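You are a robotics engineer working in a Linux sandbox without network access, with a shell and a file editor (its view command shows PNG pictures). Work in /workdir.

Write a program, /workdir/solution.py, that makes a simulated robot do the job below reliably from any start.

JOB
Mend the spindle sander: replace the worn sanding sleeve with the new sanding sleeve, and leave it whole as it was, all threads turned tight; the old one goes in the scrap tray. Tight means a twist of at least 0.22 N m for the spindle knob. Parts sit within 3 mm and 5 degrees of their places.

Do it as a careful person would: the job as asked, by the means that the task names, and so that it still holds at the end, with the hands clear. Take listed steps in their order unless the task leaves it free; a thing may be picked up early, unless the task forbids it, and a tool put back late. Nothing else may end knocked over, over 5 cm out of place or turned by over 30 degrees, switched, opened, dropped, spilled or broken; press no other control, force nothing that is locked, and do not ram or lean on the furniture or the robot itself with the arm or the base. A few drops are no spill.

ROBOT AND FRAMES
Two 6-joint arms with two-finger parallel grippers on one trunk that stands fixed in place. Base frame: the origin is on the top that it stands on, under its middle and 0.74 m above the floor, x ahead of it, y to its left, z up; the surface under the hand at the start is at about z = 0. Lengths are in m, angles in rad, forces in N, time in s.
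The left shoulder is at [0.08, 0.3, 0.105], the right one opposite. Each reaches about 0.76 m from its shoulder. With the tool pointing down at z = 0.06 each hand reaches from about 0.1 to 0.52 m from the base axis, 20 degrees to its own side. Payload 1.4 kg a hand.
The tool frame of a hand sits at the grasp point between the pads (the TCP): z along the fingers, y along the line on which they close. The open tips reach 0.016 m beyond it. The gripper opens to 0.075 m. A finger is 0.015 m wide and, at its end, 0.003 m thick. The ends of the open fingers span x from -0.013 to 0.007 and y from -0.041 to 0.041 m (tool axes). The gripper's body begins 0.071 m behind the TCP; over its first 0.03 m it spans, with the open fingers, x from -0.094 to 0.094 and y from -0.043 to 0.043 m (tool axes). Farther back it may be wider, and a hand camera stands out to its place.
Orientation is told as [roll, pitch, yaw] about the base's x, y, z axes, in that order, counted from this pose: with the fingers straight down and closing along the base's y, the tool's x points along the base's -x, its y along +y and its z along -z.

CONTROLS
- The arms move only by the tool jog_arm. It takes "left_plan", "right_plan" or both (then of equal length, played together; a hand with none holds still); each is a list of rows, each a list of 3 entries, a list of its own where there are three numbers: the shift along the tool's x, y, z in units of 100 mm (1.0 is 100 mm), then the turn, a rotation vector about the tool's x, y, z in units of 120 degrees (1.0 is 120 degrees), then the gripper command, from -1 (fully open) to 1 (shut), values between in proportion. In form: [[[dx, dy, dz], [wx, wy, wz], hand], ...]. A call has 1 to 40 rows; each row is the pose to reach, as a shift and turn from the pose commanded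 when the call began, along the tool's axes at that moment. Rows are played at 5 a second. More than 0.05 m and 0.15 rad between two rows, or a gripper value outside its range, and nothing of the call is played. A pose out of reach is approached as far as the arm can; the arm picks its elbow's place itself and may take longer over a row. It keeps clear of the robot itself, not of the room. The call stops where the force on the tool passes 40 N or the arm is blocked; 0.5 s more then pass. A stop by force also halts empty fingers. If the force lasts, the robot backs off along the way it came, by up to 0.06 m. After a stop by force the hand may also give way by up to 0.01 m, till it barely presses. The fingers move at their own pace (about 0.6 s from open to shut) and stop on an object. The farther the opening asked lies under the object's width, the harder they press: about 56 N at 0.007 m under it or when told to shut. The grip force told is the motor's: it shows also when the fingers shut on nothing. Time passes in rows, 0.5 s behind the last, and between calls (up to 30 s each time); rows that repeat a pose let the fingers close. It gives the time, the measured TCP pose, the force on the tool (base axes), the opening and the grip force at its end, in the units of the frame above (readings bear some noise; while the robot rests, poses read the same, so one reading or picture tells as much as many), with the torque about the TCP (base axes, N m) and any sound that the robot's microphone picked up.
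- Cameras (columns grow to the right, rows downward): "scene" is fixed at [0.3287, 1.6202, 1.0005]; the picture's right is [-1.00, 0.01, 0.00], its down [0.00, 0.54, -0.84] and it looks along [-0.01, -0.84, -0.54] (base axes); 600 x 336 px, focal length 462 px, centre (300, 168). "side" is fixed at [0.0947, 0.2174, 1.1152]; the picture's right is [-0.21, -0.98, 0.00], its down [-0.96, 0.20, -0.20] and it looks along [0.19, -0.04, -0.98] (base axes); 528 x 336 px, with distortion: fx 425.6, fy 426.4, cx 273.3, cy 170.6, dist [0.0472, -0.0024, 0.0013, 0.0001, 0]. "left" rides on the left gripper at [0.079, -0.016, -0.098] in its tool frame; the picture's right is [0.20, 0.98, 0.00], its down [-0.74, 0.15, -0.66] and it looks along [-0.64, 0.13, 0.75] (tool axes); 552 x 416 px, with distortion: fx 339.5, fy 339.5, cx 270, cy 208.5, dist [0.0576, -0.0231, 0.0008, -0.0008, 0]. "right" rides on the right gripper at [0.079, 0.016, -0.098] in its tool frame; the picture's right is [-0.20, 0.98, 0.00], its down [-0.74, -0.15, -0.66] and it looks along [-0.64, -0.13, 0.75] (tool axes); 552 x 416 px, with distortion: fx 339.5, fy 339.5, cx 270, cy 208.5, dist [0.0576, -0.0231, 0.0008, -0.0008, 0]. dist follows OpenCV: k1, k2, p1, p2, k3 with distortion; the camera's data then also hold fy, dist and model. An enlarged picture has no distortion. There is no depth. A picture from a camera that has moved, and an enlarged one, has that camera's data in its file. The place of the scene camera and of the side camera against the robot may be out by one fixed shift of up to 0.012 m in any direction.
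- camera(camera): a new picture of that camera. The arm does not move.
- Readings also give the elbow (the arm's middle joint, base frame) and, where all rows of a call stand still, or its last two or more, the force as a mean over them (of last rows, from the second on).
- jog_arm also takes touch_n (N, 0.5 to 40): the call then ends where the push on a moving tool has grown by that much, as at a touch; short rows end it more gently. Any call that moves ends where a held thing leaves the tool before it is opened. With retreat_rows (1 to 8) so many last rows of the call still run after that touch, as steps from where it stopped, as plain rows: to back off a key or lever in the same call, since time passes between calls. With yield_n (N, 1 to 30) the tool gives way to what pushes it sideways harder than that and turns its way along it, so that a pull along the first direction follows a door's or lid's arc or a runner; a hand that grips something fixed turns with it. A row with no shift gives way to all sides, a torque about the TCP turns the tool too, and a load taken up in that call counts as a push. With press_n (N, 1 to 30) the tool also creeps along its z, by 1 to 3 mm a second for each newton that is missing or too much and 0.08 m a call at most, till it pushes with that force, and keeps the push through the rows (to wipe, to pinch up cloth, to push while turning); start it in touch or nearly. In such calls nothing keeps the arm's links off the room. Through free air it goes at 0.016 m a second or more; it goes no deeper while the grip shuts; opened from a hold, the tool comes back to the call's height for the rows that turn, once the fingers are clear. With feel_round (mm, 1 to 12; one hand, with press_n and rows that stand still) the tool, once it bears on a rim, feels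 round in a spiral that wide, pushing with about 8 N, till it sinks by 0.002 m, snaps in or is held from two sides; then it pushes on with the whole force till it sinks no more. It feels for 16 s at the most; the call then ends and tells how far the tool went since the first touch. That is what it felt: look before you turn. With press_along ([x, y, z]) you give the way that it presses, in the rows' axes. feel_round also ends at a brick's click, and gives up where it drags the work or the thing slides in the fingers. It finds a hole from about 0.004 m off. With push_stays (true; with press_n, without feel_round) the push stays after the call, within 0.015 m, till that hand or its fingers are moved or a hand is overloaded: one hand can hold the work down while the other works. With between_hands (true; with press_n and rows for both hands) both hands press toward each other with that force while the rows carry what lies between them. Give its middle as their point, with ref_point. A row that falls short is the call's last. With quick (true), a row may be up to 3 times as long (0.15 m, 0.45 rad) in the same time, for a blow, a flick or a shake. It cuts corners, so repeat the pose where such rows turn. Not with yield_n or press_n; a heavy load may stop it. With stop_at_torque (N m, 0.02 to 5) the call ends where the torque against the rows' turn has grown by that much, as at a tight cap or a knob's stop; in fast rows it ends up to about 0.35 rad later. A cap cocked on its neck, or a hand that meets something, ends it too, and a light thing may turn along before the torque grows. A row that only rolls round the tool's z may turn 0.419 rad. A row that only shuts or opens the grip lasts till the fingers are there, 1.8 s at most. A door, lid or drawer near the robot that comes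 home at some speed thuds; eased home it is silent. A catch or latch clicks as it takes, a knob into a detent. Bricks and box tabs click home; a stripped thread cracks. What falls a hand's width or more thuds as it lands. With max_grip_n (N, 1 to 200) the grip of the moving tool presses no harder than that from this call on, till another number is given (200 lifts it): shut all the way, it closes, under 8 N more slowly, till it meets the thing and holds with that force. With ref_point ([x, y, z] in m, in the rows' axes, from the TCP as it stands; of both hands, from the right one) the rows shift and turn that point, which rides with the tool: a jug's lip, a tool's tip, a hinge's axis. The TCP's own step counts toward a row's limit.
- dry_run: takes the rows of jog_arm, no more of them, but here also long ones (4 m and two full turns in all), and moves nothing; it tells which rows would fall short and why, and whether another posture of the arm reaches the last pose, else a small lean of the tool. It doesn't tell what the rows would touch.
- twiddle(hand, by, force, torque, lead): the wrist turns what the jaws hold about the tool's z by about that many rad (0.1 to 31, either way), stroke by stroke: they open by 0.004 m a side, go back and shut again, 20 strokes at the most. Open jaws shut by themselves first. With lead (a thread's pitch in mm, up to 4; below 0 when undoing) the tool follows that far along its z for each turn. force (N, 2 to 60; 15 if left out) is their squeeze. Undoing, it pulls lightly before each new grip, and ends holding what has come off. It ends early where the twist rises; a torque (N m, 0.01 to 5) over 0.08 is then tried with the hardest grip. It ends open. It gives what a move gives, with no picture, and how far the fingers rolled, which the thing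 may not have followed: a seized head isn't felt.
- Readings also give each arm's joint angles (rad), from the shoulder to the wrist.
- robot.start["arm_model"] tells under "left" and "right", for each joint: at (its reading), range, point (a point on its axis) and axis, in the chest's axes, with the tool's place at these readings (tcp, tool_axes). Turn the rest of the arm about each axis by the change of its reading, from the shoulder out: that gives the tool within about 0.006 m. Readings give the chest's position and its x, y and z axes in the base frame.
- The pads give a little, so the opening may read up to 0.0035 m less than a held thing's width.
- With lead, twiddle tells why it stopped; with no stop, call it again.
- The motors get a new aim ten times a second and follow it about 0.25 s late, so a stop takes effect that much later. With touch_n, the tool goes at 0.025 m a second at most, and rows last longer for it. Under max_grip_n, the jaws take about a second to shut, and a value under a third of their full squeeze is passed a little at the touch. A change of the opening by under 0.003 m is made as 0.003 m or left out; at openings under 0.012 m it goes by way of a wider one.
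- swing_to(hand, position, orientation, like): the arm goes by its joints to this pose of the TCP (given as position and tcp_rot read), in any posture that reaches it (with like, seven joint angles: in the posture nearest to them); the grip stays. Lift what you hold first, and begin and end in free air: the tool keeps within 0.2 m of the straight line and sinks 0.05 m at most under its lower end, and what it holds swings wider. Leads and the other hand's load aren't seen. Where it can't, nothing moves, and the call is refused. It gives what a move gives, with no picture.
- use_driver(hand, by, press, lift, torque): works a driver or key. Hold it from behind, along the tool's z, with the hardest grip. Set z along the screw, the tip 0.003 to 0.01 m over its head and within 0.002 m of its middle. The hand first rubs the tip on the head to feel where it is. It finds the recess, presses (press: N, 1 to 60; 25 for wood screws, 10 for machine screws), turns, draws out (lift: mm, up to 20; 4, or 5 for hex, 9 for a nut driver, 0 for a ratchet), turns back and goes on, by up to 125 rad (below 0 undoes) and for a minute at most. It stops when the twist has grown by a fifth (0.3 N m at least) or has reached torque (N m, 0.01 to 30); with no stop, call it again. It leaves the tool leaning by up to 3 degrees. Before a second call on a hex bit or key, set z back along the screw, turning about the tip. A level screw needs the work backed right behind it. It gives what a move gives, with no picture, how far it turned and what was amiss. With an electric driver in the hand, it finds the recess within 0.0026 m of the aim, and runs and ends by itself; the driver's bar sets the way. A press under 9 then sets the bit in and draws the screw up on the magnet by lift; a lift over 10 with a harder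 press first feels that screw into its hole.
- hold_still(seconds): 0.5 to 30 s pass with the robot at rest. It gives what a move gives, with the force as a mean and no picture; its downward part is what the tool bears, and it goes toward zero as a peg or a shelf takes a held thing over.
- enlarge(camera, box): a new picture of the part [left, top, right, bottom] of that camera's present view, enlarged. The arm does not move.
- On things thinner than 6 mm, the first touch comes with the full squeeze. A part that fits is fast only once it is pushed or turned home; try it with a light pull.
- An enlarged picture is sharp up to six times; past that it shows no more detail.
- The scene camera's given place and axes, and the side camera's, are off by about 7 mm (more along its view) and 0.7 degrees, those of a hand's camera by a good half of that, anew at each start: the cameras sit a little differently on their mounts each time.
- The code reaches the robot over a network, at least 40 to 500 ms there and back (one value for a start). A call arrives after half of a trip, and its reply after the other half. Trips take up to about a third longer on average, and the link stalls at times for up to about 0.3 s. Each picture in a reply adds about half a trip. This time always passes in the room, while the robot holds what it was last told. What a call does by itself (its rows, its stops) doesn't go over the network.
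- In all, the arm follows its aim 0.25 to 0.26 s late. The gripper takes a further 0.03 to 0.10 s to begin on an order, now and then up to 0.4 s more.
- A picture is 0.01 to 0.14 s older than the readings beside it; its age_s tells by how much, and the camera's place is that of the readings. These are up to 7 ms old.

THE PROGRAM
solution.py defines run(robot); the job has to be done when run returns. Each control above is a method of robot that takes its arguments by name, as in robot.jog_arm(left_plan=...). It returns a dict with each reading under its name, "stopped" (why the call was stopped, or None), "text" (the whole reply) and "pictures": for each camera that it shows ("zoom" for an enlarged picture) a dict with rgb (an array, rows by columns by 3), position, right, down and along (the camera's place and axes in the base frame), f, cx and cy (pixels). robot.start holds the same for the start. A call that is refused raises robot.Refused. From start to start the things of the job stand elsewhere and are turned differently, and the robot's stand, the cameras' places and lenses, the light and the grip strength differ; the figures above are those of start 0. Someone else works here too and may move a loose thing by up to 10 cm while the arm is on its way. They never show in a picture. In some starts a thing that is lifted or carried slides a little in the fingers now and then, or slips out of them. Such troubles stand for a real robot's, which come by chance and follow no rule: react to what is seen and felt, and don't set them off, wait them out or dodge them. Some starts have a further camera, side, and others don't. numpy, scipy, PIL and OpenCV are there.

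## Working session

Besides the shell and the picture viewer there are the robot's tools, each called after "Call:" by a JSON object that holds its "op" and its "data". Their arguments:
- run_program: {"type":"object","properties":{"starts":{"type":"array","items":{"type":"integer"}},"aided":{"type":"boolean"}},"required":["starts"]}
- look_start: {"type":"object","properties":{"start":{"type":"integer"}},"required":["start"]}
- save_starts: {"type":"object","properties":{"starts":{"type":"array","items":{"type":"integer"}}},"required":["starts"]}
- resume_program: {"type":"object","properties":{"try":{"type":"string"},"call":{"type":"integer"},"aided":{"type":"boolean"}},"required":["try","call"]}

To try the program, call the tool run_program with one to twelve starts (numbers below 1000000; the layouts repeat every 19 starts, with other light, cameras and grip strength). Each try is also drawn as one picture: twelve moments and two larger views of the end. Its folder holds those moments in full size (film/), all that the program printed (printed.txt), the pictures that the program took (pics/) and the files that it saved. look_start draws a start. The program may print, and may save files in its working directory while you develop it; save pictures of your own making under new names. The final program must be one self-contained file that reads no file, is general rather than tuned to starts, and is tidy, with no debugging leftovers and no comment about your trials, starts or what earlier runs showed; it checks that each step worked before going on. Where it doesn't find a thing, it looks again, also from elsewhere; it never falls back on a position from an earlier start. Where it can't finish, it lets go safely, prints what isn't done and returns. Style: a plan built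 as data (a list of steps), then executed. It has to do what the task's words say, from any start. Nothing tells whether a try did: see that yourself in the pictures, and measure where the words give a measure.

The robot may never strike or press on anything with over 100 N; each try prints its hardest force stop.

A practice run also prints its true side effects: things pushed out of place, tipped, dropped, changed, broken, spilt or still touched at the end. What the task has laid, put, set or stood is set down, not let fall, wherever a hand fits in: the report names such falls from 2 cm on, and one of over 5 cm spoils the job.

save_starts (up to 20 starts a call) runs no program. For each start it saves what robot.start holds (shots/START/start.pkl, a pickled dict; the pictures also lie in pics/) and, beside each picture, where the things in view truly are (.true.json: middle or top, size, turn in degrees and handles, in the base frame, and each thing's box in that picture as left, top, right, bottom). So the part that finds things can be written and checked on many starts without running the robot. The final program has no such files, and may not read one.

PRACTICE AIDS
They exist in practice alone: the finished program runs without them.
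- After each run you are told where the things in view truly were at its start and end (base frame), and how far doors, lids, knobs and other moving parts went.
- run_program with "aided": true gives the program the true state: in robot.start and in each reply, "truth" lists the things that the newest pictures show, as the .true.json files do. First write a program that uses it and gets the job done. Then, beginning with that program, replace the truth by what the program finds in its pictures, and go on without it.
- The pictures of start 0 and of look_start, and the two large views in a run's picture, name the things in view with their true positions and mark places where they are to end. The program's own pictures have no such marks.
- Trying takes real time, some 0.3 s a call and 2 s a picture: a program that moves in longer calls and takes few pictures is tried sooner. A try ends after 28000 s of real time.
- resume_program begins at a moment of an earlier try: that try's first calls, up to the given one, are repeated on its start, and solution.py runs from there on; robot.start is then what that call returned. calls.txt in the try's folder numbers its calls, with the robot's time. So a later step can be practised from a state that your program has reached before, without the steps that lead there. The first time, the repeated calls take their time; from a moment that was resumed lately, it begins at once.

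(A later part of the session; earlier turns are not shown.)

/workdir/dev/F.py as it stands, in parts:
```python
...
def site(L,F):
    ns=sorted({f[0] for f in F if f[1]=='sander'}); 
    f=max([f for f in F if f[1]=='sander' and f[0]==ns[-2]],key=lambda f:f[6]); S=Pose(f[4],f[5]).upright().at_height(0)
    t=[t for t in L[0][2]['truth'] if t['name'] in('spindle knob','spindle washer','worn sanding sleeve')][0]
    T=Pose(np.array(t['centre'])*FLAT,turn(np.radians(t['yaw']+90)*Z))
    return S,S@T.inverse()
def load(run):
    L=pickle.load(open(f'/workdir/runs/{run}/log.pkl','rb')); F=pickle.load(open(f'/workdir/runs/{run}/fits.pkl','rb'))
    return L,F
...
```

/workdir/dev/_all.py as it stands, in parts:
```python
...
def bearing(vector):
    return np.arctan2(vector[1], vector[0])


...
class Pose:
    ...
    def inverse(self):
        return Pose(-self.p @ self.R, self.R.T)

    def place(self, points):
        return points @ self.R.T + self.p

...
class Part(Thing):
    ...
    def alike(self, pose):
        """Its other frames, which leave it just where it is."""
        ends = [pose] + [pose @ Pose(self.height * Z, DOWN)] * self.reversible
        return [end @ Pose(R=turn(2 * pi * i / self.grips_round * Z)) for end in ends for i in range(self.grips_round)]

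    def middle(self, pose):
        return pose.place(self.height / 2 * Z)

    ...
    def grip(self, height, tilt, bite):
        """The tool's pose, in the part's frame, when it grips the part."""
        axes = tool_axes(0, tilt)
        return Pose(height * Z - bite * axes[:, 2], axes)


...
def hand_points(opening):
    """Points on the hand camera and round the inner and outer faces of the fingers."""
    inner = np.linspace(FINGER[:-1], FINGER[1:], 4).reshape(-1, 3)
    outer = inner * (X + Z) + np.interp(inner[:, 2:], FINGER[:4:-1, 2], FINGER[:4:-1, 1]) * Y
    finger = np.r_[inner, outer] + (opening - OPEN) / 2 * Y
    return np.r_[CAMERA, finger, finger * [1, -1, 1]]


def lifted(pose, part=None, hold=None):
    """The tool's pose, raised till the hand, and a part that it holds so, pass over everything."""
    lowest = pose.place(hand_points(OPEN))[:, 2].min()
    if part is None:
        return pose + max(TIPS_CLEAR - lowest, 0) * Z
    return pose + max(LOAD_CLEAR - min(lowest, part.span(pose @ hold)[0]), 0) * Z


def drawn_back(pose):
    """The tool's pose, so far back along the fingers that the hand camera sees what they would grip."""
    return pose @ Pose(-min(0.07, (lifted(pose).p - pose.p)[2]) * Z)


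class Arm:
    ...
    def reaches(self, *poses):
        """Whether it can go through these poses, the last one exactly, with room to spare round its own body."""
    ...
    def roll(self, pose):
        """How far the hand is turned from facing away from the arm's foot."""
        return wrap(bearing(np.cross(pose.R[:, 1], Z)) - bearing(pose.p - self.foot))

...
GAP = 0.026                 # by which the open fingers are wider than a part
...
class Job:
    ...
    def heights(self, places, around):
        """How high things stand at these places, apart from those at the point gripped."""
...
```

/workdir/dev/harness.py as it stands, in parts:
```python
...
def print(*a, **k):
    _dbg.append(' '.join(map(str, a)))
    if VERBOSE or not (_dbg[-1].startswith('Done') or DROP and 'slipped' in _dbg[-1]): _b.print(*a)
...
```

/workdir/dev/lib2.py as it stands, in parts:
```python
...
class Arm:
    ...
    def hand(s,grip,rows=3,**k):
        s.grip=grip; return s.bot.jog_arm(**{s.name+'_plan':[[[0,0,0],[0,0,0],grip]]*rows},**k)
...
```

```bash
cd /workdir && grep -v "sight" runs/031_start17/debug.txt | sed -n '/DROP was> /,$p' | cut -c1-200 | head -70
```

```text
      DROP was> 7
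put the washer back: the washer slipped out of the fingers
   [331] spindle washer share 0.00 n 18 at [269.7 -37.1  57.6] tilt 0.0 err [-97.5  85.3  57.7] yaw 60.0 truetilt 0 z [0.0, 0.004]
   [331] search washer share 0.72 n 62 at [ 367.9 -122.5   -0.4] tilt 0.2 err [ 0.6 -0.1 -0.3] yaw 60.0 truetilt 0 z [0.0, 0.004]
   [334] search washer share 0.88 n 72 at [ 367.8 -122.6   -0.2] tilt 0.3 err [ 0.5 -0.2 -0.1] yaw 60.0 truetilt 0 z [0.0, 0.004]
   [336] plan washer right grip [ 0.  0. 13.] tilt 0 from [ 367.7 -122.6    0. ] roll -0.03 to [269.7 -38.3  59. ] roll 0.12
   [340] search washer share 0.94 n 73 at [ 367.2 -124.1    0.8] tilt 0.1 err [-0.1 -1.7  0.9] yaw 60.0 truetilt 0 z [0.0, 0.004]
   [344] lower left 10.2 lag [-0.1  0.6  9. ] miss [  0.2  -0.1 -10.2]
put the washer back: the fingers did not get down to the washer
   [349] spindle washer share 0.00 n 28 at [269.6 -38.1  59.6] tilt 0.0 err [-97.6  84.3  59.7] yaw 60.0 truetilt 0 z [0.0, 0.004]
   [349] search washer share 0.72 n 60 at [ 368.3 -122.4   -0.7] tilt 0.1 err [ 1.  -0.  -0.6] yaw 60.0 truetilt 0 z [0.0, 0.004]
   [352] search washer share 0.92 n 72 at [ 367.7 -122.7    0. ] tilt 0.2 err [ 0.4 -0.3  0.1] yaw 60.0 truetilt 0 z [0.0, 0.004]
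   [354] plan washer right grip [ 0.  0. 13.] tilt 0 from [ 367.9 -122.4   -0.5] roll -0.72 to [269.7 -38.3  59. ] roll -0.93
   [358] search washer share 0.90 n 68 at [ 366.3 -122.9   -0.1] tilt 0.1 err [-0.9 -0.6  0. ] yaw 60.0 truetilt 0 z [0.0, 0.004]
   [363] lower left 3.3 lag [0.8 1.5 5.5] miss [-0.1 -0.7 -3.3]
   [364] search washer share 0.87 n 68 at [ 365.  -121.3    0.2] tilt 0.1 err [-2.2  1.1  0.3] yaw 60.0 truetilt 0 z [0.0, 0.004]
   [366] closed right on washer 0.0452
      DROP was> 6
put the washer back: the washer slipped out of the fingers
   [374] spindle washer share 0.00 n 25 at [268.4 -36.7  60.1] tilt 0.0 err [-97.9  87.7  56.2] yaw 61.0 truetilt 10 z [-0.001, 0.014]
   [374] search washer share 0.75 n 43 at [ 370.1 -121.5   -0.9] tilt 0.3 err [ 3.8  2.9 -4.8] yaw 61.0 truetilt 10 z [-0.001, 0.014]
   [377] search washer share 0.78 n 45 at [ 368.2 -122.3    0.1] tilt 0.3 err [ 1.9  2.1 -3.8] yaw 61.0 truetilt 10 z [-0.001, 0.014]
   [377] plan washer: none
   [378] plan washer: none
   [378] plan washer: none
put the washer back: no arm can bring the washer to its place
   [381] spindle washer share 0.00 n 23 at [268.8 -38.1  60.2] tilt 0.0 err [-97.6  86.3  56.3] yaw 61.0 truetilt 10 z [-0.001, 0.014]
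   [381] search washer share 0.76 n 40 at [ 370.7 -122.4   -1.6] tilt 0.3 err [ 4.3  2.  -5.5] yaw 61.0 truetilt 10 z [-0.001, 0.014]
   [384] search washer share 0.80 n 46 at [ 368.9 -121.5   -1.5] tilt 0.3 err [ 2.6  2.9 -5.4] yaw 61.0 truetilt 10 z [-0.001, 0.014]
   [384] plan washer: none
   [385] plan washer: none
   [385] plan washer: none
put the washer back: no arm can bring the washer to its place
   [388] spindle washer share 0.00 n 21 at [269.1 -39.2  61.2] tilt 0.0 err [-97.2  85.2  57.3] yaw 61.0 truetilt 10 z [-0.001, 0.014]
   [388] search washer share 0.71 n 43 at [ 370.3 -122.8   -0.8] tilt 0.3 err [ 3.9  1.6 -4.7] yaw 61.0 truetilt 10 z [-0.001, 0.014]
   [391] search washer share 0.72 n 37 at [ 367.1 -120.2    0.4] tilt 0.3 err [ 0.8  4.2 -3.5] yaw 61.0 truetilt 10 z [-0.001, 0.014]
   [393] plan washer right grip [ 0.  0. 13.] tilt 0 from [ 367.1 -120.2    0.4] roll -0.44 to [269.7 -38.3  59. ] roll -0.40
   [397] search washer share 0.79 n 40 at [ 368.5 -123.3    0. ] tilt 0.1 err [ 2.2  1.1 -3.9] yaw 61.0 truetilt 10 z [-0.001, 0.014]
   [402] lower left 3.4 lag [-0.2  2.5  5.9] miss [ 0.1 -0.5 -3.4]
   [403] search washer share 0.68 n 29 at [ 365.7 -123.9    2.6] tilt 0.1 err [-0.7  0.5 -1.3] yaw 61.0 truetilt 10 z [-0.001, 0.014]
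   [405] closed right on washer 0.0458
   [409] settled [ 0.2 -0.4 -0.3]
   [410] hold [ 2.8  0.  13. ] washer share 0.73 n 56 at [268.5 -39.4  75.5] tilt 9.5 err [ 0.   0.2 -0.5] yaw 91.0 truetilt 11 z [0.07, 0.086]
   [416] settled [ 0.2 -0.1 -0.4]
   [422] lower left 0.1 lag [-1.2  1.1 -0.4] miss [ 0.3  0.1 -0.1]
   [424] lower left 3.3 lag [0.6 2.5 6.3] miss [-1.1 -0.8 -3.3]
   [428] spindle washer share 0.76 n 56 at [269.2 -38.8  59.2] tilt 0.1 err [-0.5 -0.5  0.3] yaw 90.0 truetilt 0 z [0.059, 0.063]
Done: put the washer back
   [430] plan knob right grip [ 0.  0. 22.] tilt 0 from [ 241.6 -141.    15.1] roll 0.27 to [269.7 -38.3  70. ] roll 1.69
   [434] search knob share 0.82 n 48 at [ 241.5 -141.2   15.4] tilt 0.1 err [-0.4 -0.6  0.7] yaw -168.0 truetilt 0 z [0.014, 0.042]
   [440] lower left -0.3 lag [0.1 1.1 1.2] miss [-0.4  0.4  0.3]
   [441] search knob share 0.85 n 47 at [ 242.  -140.8   13.6] tilt 0.2 err [ 0.1 -0.3 -1.2] yaw -168.0 truetilt 0 z [0.014, 0.042]
   [443] closed right on knob 0.0312
   [448] settled [-0.3 -0.2 -0.4]
   [449] hold [-0.8  0.1 22.4] knob share 0.66 n 22 at [268.8 -39.2  76.5] tilt 0.7 err [ 0.1 -0.6 -1.3] yaw -80.0 truetilt 0 z [0.077, 0.105]
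   [455] settled [-0.1  0.   0.4]
   [459] lower left -0.4 lag [-0.3  0.1 -0.3] miss [-0.3  0.3  0.4]
   [461] stroke roll -1.58 z 0.0904 w 0.0312
   [463] comes off False
   [467] spindle knob share 0.86 n 52 at [269.4 -38.   68.8] tilt 0.0 err [-0.3  0.3 -1.9] yaw 96.0 truetilt 0 z [0.07, 0.098]
Done: put the knob back
   [469] spindle knob share 0.79 n 39 at [269.9 -38.7  68.8] tilt 0.0 err [ 0.2 -0.4 -1.9] yaw 96.0 truetilt 0 z [0.07, 0.098]
   [474] lower left 0.7 lag [-0.4  0.6  2.3] miss [ 0.3 -0.  -0.7]
   [475] settled [ 0.7 -0.4  0.1]
   [476] closed right on knob 0.0311
   [478] stroke roll -1.56 z 0.0893 w 0.0311
   [481] spindle knob share 0.73 n 45 at [269.9 -38.9  68.5] tilt 0.0 err [ 0.2 -0.5 -1.3] yaw -83.0 truetilt 0 z [0.069, 0.097]
   [482] settled [-0.4 -0.3  1. ]
   [483] closed right on knob 0.0311
   [485] stroke roll -1.56 z 0.0893 w 0.0311
```

```bash
cd /workdir/dev && cat t_plan.py; cat t_search.py; cat off.py; grep -v "sight" ../runs/031_start26/debug.txt | sed -n '/DROP was< /,$p' | cut -c1-200 | head -24;  python3 - <<'EOF'
from F import *
L,F=load('031_start17'); S,W=site(L,F); print(S.p,np.degrees(bearing(S.R[:,0])), S.inverse().place(np.array([0.3682,-0.1223,0])))
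EOF
```

```text
from D import *
import time
class Mock:
    Refused=RuntimeError; start=start(1)
    def dry_run(s,**k): return {'text':''}
j=Job(Mock()); j.park=lambda but=None:None
j.sander.pose=Pose([0.27,-0.035,0],turn(0*Z)); j.tray.pose=Pose([0.4,0.26,0])
key,mode=sys.argv[1:3]; part=getattr(j,key)
for at in eval(sys.argv[3]):
    out=[]; t0=time.time()
    for yaw in np.arange(0,pi*(2 if key=='knob' and mode=='side' else 1 if key!='knob' else 0.5),pi/8):
        for p in j.parts: p.pose=None
        p0=np.array([*at,0.]); p0[2]=j.level(p0[None])[0]
        rest=part.lying()[0] if mode=='side' else Pose(part.height*Z,DOWN)
        part.pose=Pose(p0,turn(yaw*Z))@rest
        log=[]
        def pick(arm,part,start,grip): log.append(f"{arm.name[0]}{np.degrees(np.arctan2(grip.R[0,2],-grip.R[2,2])):.0f}")
        def put(arm,end): part.pose=end
        j.pick,j.put=pick,put
        try: j.fetch(part,[j.worker],[Pose(j.spindle+part.seat*Z)]); out.append('>'.join(log))
        except Trouble: out.append('>'.join(log)+'FAIL')
    print(at,' '.join(out),f'{time.time()-t0:.0f}s',flush=True)
from D import *
import time
res={}
for n in eval(sys.argv[1]):
    s=start(n); T=truths(n); line=f'{n:2d}'; j=JOB
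    vs={c:View(s['pictures'][c]) for c in ('scene','side')}
    j.sander.pose=j.tray.pose=None
    for k,name in (('sander','spindle knob'),('tray','scrap tray'),('new','new sanding sleeve')):
        th=getattr(j,k); t=T.get(name)
        if t is None: continue
        P=true_pose(t).at_height(0)
        if k=='sander': P=P.turned(pi/2*Z,P.p)
        for c,v in vs.items():
            t0=time.time()
            f=j.search(th,v,0.3*X,0.7)
            e=P.change_to(f.pose) if f.pose else np.ones(6)
            line+=f' | {k[:3]} {f.share:.2f} {norm(e[:3])*1e3:4.0f} {np.degrees(wrap(e[5],2*pi if k=="sander" else pi))*(k!="new"):4.0f} {time.time()-t0:.1f}s'
        th.pose=P
    print(line,flush=True)
import sys
g={'__name__':'sol'}; exec(compile(open('/workdir/solution.py').read(),'/workdir/solution.py','exec'),g)
if len(sys.argv)>1: g['REPLAY'],g['UPTO']=sys.argv[1],int(sys.argv[2])
try: g['run'](None)
except SystemExit: pass
print('\n'.join(g['_dbg'][-int(sys.argv[3]) if len(sys.argv)>3 else -6:]))
      DROP was< 3
lay the washer aside: the washer slipped out of the fingers
   [189] spindle washer share 0.44 n 29 at [271.5 182.9  60.6] tilt 0.0 err [ 18.8 -21.   25.7] yaw -151.0 truetilt 81 z [0.004, 0.07]
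   [189] search washer share 0.51 n 32 at [258.9 194.8  12.1] tilt 0.1 err [  6.2  -9.1 -22.8] yaw -151.0 truetilt 81 z [0.004, 0.07]
   [192] spindle washer share 0.49 n 27 at [270.9 183.3  65.3] tilt 0.0 err [ 18.3 -20.6  30.4] yaw -151.0 truetilt 81 z [0.004, 0.07]
   [192] search washer share 0.35 n 22 at [312.9 204.7  13.7] tilt 0.0 err [ 60.3   0.8 -21.2] yaw -151.0 truetilt 81 z [0.004, 0.07]
   [195] search washer share 0.53 n 44 at [ 8.7 12.9 -0.3] tilt 0.0 err [-243.9 -191.   -35.2] yaw -151.0 truetilt 81 z [0.004, 0.07]
   [195] search washer share 0.46 n 33 at [356.9 401.7   3.6] tilt 0.0 err [104.3 197.8 -31.3] yaw -151.0 truetilt 81 z [0.004, 0.07]
   [200] search washer share 0.49 n 30 at [ -68.1 -110.4   -0.8] tilt 0.2 err [-320.7 -314.3  -35.7] yaw -151.0 truetilt 81 z [0.004, 0.07]
   [203] search washer share 0.39 n 25 at [-146.4  -63.4   -1. ] tilt 0.1 err [-399.  -267.3  -35.9] yaw -151.0 truetilt 81 z [0.004, 0.07]
   [207] search washer share 0.40 n 26 at [322.  309.1  10.6] tilt 0.1 err [ 69.3 105.2 -24.3] yaw -151.0 truetilt 81 z [0.004, 0.07]
   [210] search washer share 0.00 n 13 at [370.9 491.2   4.4] tilt 0.0 err [118.3 287.3 -30.5] yaw -151.0 truetilt 81 z [0.004, 0.07]
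   [213] spindle washer share 0.48 n 37 at [271.4 182.8  60.2] tilt 0.0 err [ 18.7 -21.1  25.3] yaw -151.0 truetilt 81 z [0.004, 0.07]
   [213] search washer share 0.30 n 24 at [218.5  60.5  13.5] tilt 0.0 err [ -34.1 -143.4  -21.4] yaw -151.0 truetilt 81 z [0.004, 0.07]
   [216] spindle washer share 0.20 n 6 at [271.1 183.1  58. ] tilt 0.0 err [ 18.4 -20.8  23.1] yaw -151.0 truetilt 81 z [0.004, 0.07]
   [216] search washer share 0.37 n 16 at [ 6.8 42.5  0.8] tilt 0.1 err [-245.8 -161.4  -34.1] yaw -151.0 truetilt 81 z [0.004, 0.07]
   [219] spindle washer share 0.00 n 1 at [271.2 183.4  65. ] tilt 0.0 err [ 18.5 -20.5  30.1] yaw -151.0 truetilt 81 z [0.004, 0.07]
   [219] search washer share 0.28 n 7 at [314.9  73.9  14.4] tilt 0.0 err [  62.3 -130.   -20.5] yaw -151.0 truetilt 81 z [0.004, 0.07]
   [222] spindle washer share 0.45 n 26 at [270.1 181.4  60.3] tilt 0.0 err [ 17.4 -22.5  25.4] yaw -151.0 truetilt 81 z [0.004, 0.07]
   [222] search washer share 0.39 n 15 at [223.  294.4  15.4] tilt 0.1 err [-29.7  90.5 -19.5] yaw -151.0 truetilt 81 z [0.004, 0.07]
   [225] search washer share 0.00 n 2 at [337.6 589.6  -1.7] tilt 0.0 err [ 85.  385.7 -36.6] yaw -151.0 truetilt 81 z [0.004, 0.07]
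   [228] search washer share 0.00 n 11 at [279.7 400.9   1.1] tilt 0.2 err [ 27.1 197.  -33.8] yaw -151.0 truetilt 81 z [0.004, 0.07]
   [232] search washer share 0.48 n 32 at [218.7  53.3  14.1] tilt 0.1 err [ -33.9 -150.6  -20.8] yaw -151.0 truetilt 81 z [0.004, 0.07]
   [235] search washer share 0.00 n 26 at [ 261.6 -115.9    0.1] tilt 0.1 err [   9.  -319.8  -34.8] yaw -151.0 truetilt 81 z [0.004, 0.07]
[ 0.2697 -0.0383  0.    ] 2.37940711698728 [ 0.0949 -0.088   0.    ]
```

```bash
cd /workdir/dev && cat > t_x.py <<'EOF'
from F import *
L,F=load('031_start17'); S,W=site(L,F)
class Mock:
    Refused=RuntimeError; start=L[0][2]
    def dry_run(s,**k): return {'text':''}
j=Job(Mock()); j.park=lambda but=None:None; j.sander.pose=S
f=max([f for f in F if f[0]==377 and f[1]=='washer'],key=lambda f:f[6]); w=j.washer; w.pose=Pose(f[4],f[5]); print(w.pose.p,w.pose.R)
arm=j.arms[1]; grip=w.grip(*w.holds[0])
for pose in w.alike(w.pose)[:24]:
    tool=pose@grip; back=drawn_back(tool); hand=np.concatenate([at.place(hand_points(w.width+GAP)) for at in (tool,back)])
    print(round(arm.roll(tool),2),(hand[:,2]-j.heights(hand,w.middle(pose))).min().round(4),arm.reaches(lifted(back), back, lifted(tool, w, grip.inverse()), tool))
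print(L[378][0],L[378][2]['text'][:600])
EOF
python3 t_x.py
```

```text
[ 0.3698 -0.1205 -0.0033] [[ 0.9999 -0.0002  0.0114]
 [ 0.0002  1.      0.0019]
 [-0.0114 -0.0019  0.9999]]
-0.52 -0.0056 True
-0.26 -0.0056 True
-0.0 -0.0057 True
0.26 -0.0193 True
0.52 -0.0193 True
0.78 -0.0192 True
1.05 -0.0192 True
1.31 -0.0192 True
1.57 -0.019 True
1.83 -0.0141 True
2.09 -0.0095 True
2.36 -0.0059 False
2.62 -0.0058 False
2.88 -0.0058 False
3.14 -0.0059 False
-2.88 -0.0142 False
-2.62 -0.0188 False
-2.36 -0.0193 False
-2.09 -0.0192 True
-1.83 -0.0192 True
-1.57 -0.0192 True
-1.31 -0.0193 True
-1.05 -0.0059 True
-0.79 -0.0058 True
jog_arm time: 617.3
left_position: [0.2355, 0.359, 0.1565]
left_tcp_rot: [-0.053, -0.021, 0.344]
left_wrist_force: [0.9, 0.0, -1.1]
left_torque: [-0.02, 0.01, 0.04]
left_gripper_width: 0.0746
left_gripper_force: 0.1
left_joint angles: [-0.368, -0.175, 0.0, 1.859, 1.44, 1.517, -0.024]
left_elbow: [0.0358, 0.2909, 0.365]
right_position: [0.219, -0.3744, 0.1548]
right_tcp_rot: [0.012, 0.011, -0.394]
right_wrist_force: [2.9, -0.8, 0.8]
right_torque: [0.03, -0.02, 0.0]
right_gripper_width: 0.075
right_gripper_force: 0.0
right_joint angles: [-0.438, -0.183, 0.0, 1.876, 1.461, 1.56, -0.044]
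right_elbow: [0.0
```

```bash
cd /workdir && grep -v "sight" runs/031_start21/debug.txt | sed -n '/DROP kno< /,$p' | grep -v -E "washer|sleeve|lower left|settled|stroke|comes off" | cut -c1-180 | head -90
```

```text
      DROP kno< 4
lay the knob aside: the knob slipped out of the fingers
   [158] spindle knob share 0.00 n 15 at [270.  -43.6  63.1] tilt 0.0 err [-28.2 270.6  61.3] yaw -90.0 truetilt 64 z [-0.017, 0.046]
   [158] search knob share 0.00 n 15 at [250.5  33.4  31.2] tilt 90.0 err [-44.6 334.7  16.2] yaw -90.0 truetilt 64 z [-0.017, 0.046]
   [161] spindle knob share 0.00 n 8 at [270.7 -45.1  62.6] tilt 0.0 err [-27.5 269.2  60.9] yaw -90.0 truetilt 64 z [-0.017, 0.046]
   [161] search knob share 0.00 n 21 at [249.6  17.4  42.2] tilt 0.1 err [-48.5 331.7  14. ] yaw -90.0 truetilt 64 z [-0.017, 0.046]
   [164] search knob share 0.70 n 46 at [128.9 283.3  16.2] tilt 89.9 err [-178.2  607.3    1.1] yaw -90.0 truetilt 64 z [-0.017, 0.046]
   [164] search knob share 0.81 n 51 at [ 191.8 -430.1   26.1] tilt 0.1 err [-106.4 -115.8   -2.1] yaw -90.0 truetilt 64 z [-0.017, 0.046]
   [167] search knob share 0.00 n 0 at [ 186.8 -386.1    0. ] tilt 0.0 err [-111.4  -71.8   -1.7] yaw -90.0 truetilt 64 z [-0.017, 0.046]
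   [170] search knob share 0.60 n 14 at [  86.  -329.6   25.7] tilt 0.1 err [-212.1  -15.3   -2.6] yaw -90.0 truetilt 64 z [-0.017, 0.046]
   [173] search knob share 0.51 n 11 at [  75.8 -329.9   25.9] tilt 0.1 err [-222.4  -15.6   -2.4] yaw -90.0 truetilt 64 z [-0.017, 0.046]
Done: lay the knob aside
      DROP was< 2
   [222] search scrap tray share 0.77 n 49 at [236.8 310.2   3.9] tilt 0.2 err [-5.1  2.9  3.9] yaw -117.0 truetilt 0 z [0.0, 0.04]
   [240] search scrap tray share 0.97 n 61 at [235.9 309.6   3.4] tilt 0.4 err [-5.9  2.2  3.4] yaw -117.0 truetilt 0 z [0.0, 0.04]
      DROP was> 4
      DROP was> 2
   [380] plan knob: none
   [381] plan knob: none
   [381] plan knob: none
put the knob back: no arm can bring the knob to its place
   [385] search knob share 0.48 n 11 at [ 105.7 -322.1   14.2] tilt 90.0 err [-205.6   -8.3   -0.8] yaw -90.0 truetilt 64 z [-0.017, 0.046]
   [388] search knob share 0.48 n 16 at [  85.6 -342.2   16.5] tilt 90.0 err [-224.9  -23.2    1.5] yaw -90.0 truetilt 64 z [-0.017, 0.046]
   [391] search knob share 0.83 n 43 at [ 66.5 305.7   1.4] tilt 0.0 err [-231.7  620.    -0.3] yaw -90.0 truetilt 64 z [-0.017, 0.046]
   [391] search knob share 0.80 n 53 at [ 187.5 -424.5   -0.3] tilt 0.0 err [-110.6 -110.2   -2. ] yaw -90.0 truetilt 64 z [-0.017, 0.046]
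   [394] search knob share 0.00 n 19 at [ 51.2 275.2  15.8] tilt 90.0 err [-234.6  594.4    0.8] yaw -90.0 truetilt 64 z [-0.017, 0.046]
   [397] search knob share 0.37 n 13 at [ 70.2 295.   16. ] tilt 90.0 err [-232.7  621.6    1. ] yaw -90.0 truetilt 64 z [-0.017, 0.046]
   [401] search knob share 0.00 n 16 at [ 143.4 -377.5   13.5] tilt 90.0 err [-142.4  -68.1   -1.5] yaw -90.0 truetilt 64 z [-0.017, 0.046]
   [404] search knob share 0.59 n 20 at [  88.7 -329.7   27.6] tilt 0.2 err [-209.5  -15.5   -0.6] yaw -90.0 truetilt 64 z [-0.017, 0.046]
   [407] search knob share 0.49 n 13 at [ 107.3 -323.3   16.7] tilt 89.9 err [-203.6   -5.5    1.7] yaw -90.0 truetilt 64 z [-0.017, 0.046]
   [410] search knob share 0.00 n 5 at [ 142.7 -332.3   13.7] tilt 90.0 err [-165.   -27.2   -1.3] yaw -90.0 truetilt 64 z [-0.017, 0.046]
   [414] spindle knob share 0.00 n 8 at [271.4 -45.2  74. ] tilt 0.0 err [-26.8 269.1  72.3] yaw -90.0 truetilt 64 z [-0.017, 0.046]
   [414] search knob share 0.00 n 20 at [261.1 -13.9  31.5] tilt 89.9 err [-31.6 288.3  16.5] yaw -90.0 truetilt 64 z [-0.017, 0.046]
   [417] search knob share 0.43 n 19 at [ 64.5 262.    0.7] tilt 0.2 err [-233.7  576.3   -1. ] yaw -90.0 truetilt 64 z [-0.017, 0.046]
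   [420] search knob share 0.00 n 10 at [316.9  94.7  26.4] tilt 0.0 err [ 18.7 409.   -1.9] yaw -90.0 truetilt 64 z [-0.017, 0.046]
   [423] search knob share 0.46 n 16 at [245.1 309.4   4.7] tilt 0.1 err [-53.1 623.7   2.9] yaw -90.0 truetilt 64 z [-0.017, 0.046]
   [426] search knob share 0.39 n 14 at [284.6 552.9  16.3] tilt 89.9 err [-26.8 868.2   1.3] yaw -90.0 truetilt 64 z [-0.017, 0.046]
   [429] search knob share 0.00 n 10 at [114.4 568.7  25.8] tilt 0.0 err [-183.7  883.    -2.4] yaw -90.0 truetilt 64 z [-0.017, 0.046]
   [433] spindle knob share 0.00 n 18 at [270.8 -44.6  67. ] tilt 0.0 err [-27.4 269.7  65.2] yaw -90.0 truetilt 64 z [-0.017, 0.046]
   [433] search knob share 0.00 n 23 at [263.7 -61.7  16.2] tilt 0.1 err [-34.4 252.6  14.4] yaw -90.0 truetilt 64 z [-0.017, 0.046]
   [436] search knob share 0.60 n 24 at [ 283.  -316.4   16.3] tilt 89.9 err [-2.2  0.7  1.3] yaw -90.0 truetilt 64 z [-0.017, 0.046]
   [439] search knob share 0.72 n 34 at [ 282.2 -324.2   16.1] tilt 89.9 err [-4.4 -3.5  1.2] yaw -90.0 truetilt 64 z [-0.017, 0.046]
   [441] plan knob: none
   [444] plan knob: none
   [448] plan knob right grip [-7.   0.  21.5] tilt 90 from [ 282.2 -324.2   16.1] roll 0.49 to [ 250.3 -155.3   29.8] roll 1.56
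   [452] search knob share 0.55 n 32 at [ 298.1 -309.8   25.3] tilt 0.1 err [-0.   4.5 -2.9] yaw -90.0 truetilt 64 z [-0.017, 0.046]
   [460] search knob share 0.54 n 25 at [ 281.1 -319.4   13.2] tilt 90.0 err [-5.5  1.4 -1.8] yaw -90.0 truetilt 64 z [-0.017, 0.046]
   [462] closed right on knob 0.0314
   [466] hold [20.5  0.   7.3] knob share 0.52 n 12 at [ 249.1 -156.7  101.4] tilt 75.3 err [ 1.2 -4.5  1.8] yaw 14.0 truetilt 65 z [0.071, 0.134]
   [479] search knob share 0.81 n 53 at [ 246.2 -150.5   32.3] tilt 89.7 err [ 0.2 -1.2  2.2] yaw 38.0 truetilt 90 z [0.002, 0.059]
   [481] plan knob: none
   [487] plan knob left grip [ 5.   0.  26.4] tilt 46 from [ 246.2 -150.5   32.3] roll 0.26 to [ 306.9 -143.9   14. ] roll 2.06
   [491] search knob share 0.94 n 56 at [ 246.2 -150.1   30.5] tilt 89.8 err [ 0.1 -0.8  0.4] yaw 38.0 truetilt 90 z [0.002, 0.059]
   [499] search knob share 0.97 n 66 at [ 244.8 -150.2   29.7] tilt 90.0 err [-1.4 -0.9 -0.3] yaw 38.0 truetilt 90 z [0.002, 0.059]
   [501] closed left on knob 0.0314
   [505] hold [-16.    0.   20.8] knob share 0.83 n 36 at [ 306.6 -142.7   87.1] tilt 0.2 err [-1.2 -0.8 -2.6] yaw 104.0 truetilt 1 z [0.088, 0.117]
   [519] search knob share 1.00 n 58 at [ 310.  -142.1   14.6] tilt 0.1 err [ 0.2 -0.3 -0.2] yaw 104.0 truetilt 0 z [0.014, 0.042]
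   [523] plan knob right grip [ 0.  0. 22.] tilt 0 from [ 310.1 -142.2   14.5] roll 0.44 to [270.8 -45.   70. ] roll 1.44
   [526] search knob share 0.84 n 53 at [ 308.8 -143.2   15.5] tilt 0.1 err [-1.  -1.3  0.7] yaw 104.0 truetilt 0 z [0.014, 0.042]
   [533] search knob share 0.85 n 54 at [ 308.4 -142.5   14. ] tilt 0.1 err [-1.5 -0.7 -0.8] yaw 104.0 truetilt 0 z [0.014, 0.042]
   [535] closed right on knob 0.0311
   [541] hold [-0.5  0.2 23.1] knob share 0.56 n 20 at [270.9 -46.1  76.6] tilt 0.2 err [ 0.1 -0.1 -1.1] yaw 177.0 truetilt 0 z [0.077, 0.105]
   [556] spindle knob share 0.81 n 54 at [270.3 -44.5  69.6] tilt 0.0 err [-0.5  0.5 -1.2] yaw 6.0 truetilt 0 z [0.07, 0.098]
Done: put the knob back
   [558] spindle knob share 0.67 n 37 at [271.1 -45.5  69.4] tilt 0.0 err [ 0.3 -0.5 -1.4] yaw 6.0 truetilt 0 z [0.07, 0.098]
   [565] closed right on knob 0.0311
   [570] spindle knob share 0.78 n 41 at [271.1 -45.5  68.7] tilt 0.0 err [ 0.3 -0.5 -1. ] yaw -173.0 truetilt 0 z [0.069, 0.097]
   [573] closed right on knob 0.0311
   [578] spindle knob share 0.78 n 44 at [271.1 -45.6  68.1] tilt 0.0 err [ 0.2 -0.6 -0.6] yaw 7.0 truetilt 0 z [0.068, 0.096]
   [580] closed right on knob 0.0311
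   [585] spindle knob share 0.76 n 41 at [271.2 -45.6  67.4] tilt 0.0 err [ 0.3 -0.6 -1.4] yaw -173.0 truetilt 0 z [0.068, 0.096]
   [588] closed right on knob 0.0311
   [593] spindle knob share 0.74 n 41 at [271.3 -45.7  67.2] tilt 0.1 err [ 0.5 -0.7 -0.5] yaw 7.0 truetilt 0 z [0.067, 0.095]
   [596] closed right on knob 0.0311
   [601] spindle knob share 0.71 n 43 at [270.9 -45.5  66.1] tilt 0.0 err [ 0.1 -0.5 -0.7] yaw -173.0 truetilt 0 z [0.066, 0.094]
   [603] closed right on knob 0.0314
   [608] spindle knob share 0.74 n 43 at [271.3 -45.8  65.9] tilt 0.1 err [ 0.4 -0.8 -0.9] yaw 7.0 truetilt 0 z [0.066, 0.094]
   [611] closed right on knob 0.0311
   [616] spindle knob share 0.73 n 45 at [271.2 -45.7  65.2] tilt 0.1 err [ 0.4 -0.7 -0.6] yaw -173.0 truetilt 0 z [0.065, 0.093]
   [619] closed right on knob 0.0311
   [624] spindle knob share 0.73 n 43 at [271.1 -45.6  64.4] tilt 0.1 err [ 0.3 -0.6 -1.3] yaw 7.0 truetilt 0 z [0.065, 0.093]
   [627] closed right on knob 0.0311
   [632] spindle knob share 0.77 n 46 at [271.2 -45.6  63.9] tilt 0.1 err [ 0.4 -0.6 -0.9] yaw -173.0 truetilt 0 z [0.064, 0.092]
   [634] closed right on knob 0.0311
   [639] spindle knob share 0.82 n 48 at [271.2 -45.6  63.2] tilt 0.1 err [ 0.4 -0.6 -0.5] yaw 6.0 truetilt 0 z [0.063, 0.091]
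   [642] closed right on knob 0.0311
   [647] spindle knob share 0.83 n 48 at [271.  -45.5  62.5] tilt 0.1 err [ 0.2 -0.5 -1.3] yaw -173.0 truetilt 0 z [0.063, 0.091]
   [649] closed right on knob 0.0311
      STOP 651 stopped in row 12 (right hand): the torque grew by the amount asked; the commanded pose is now the measured one
   [654] spindle knob share 0.79 n 43 at [270.9 -45.4  62.1] tilt 0.0 err [ 0.1 -0.4 -0.7] yaw 110.0 truetilt 0 z [0.062, 0.09]
```

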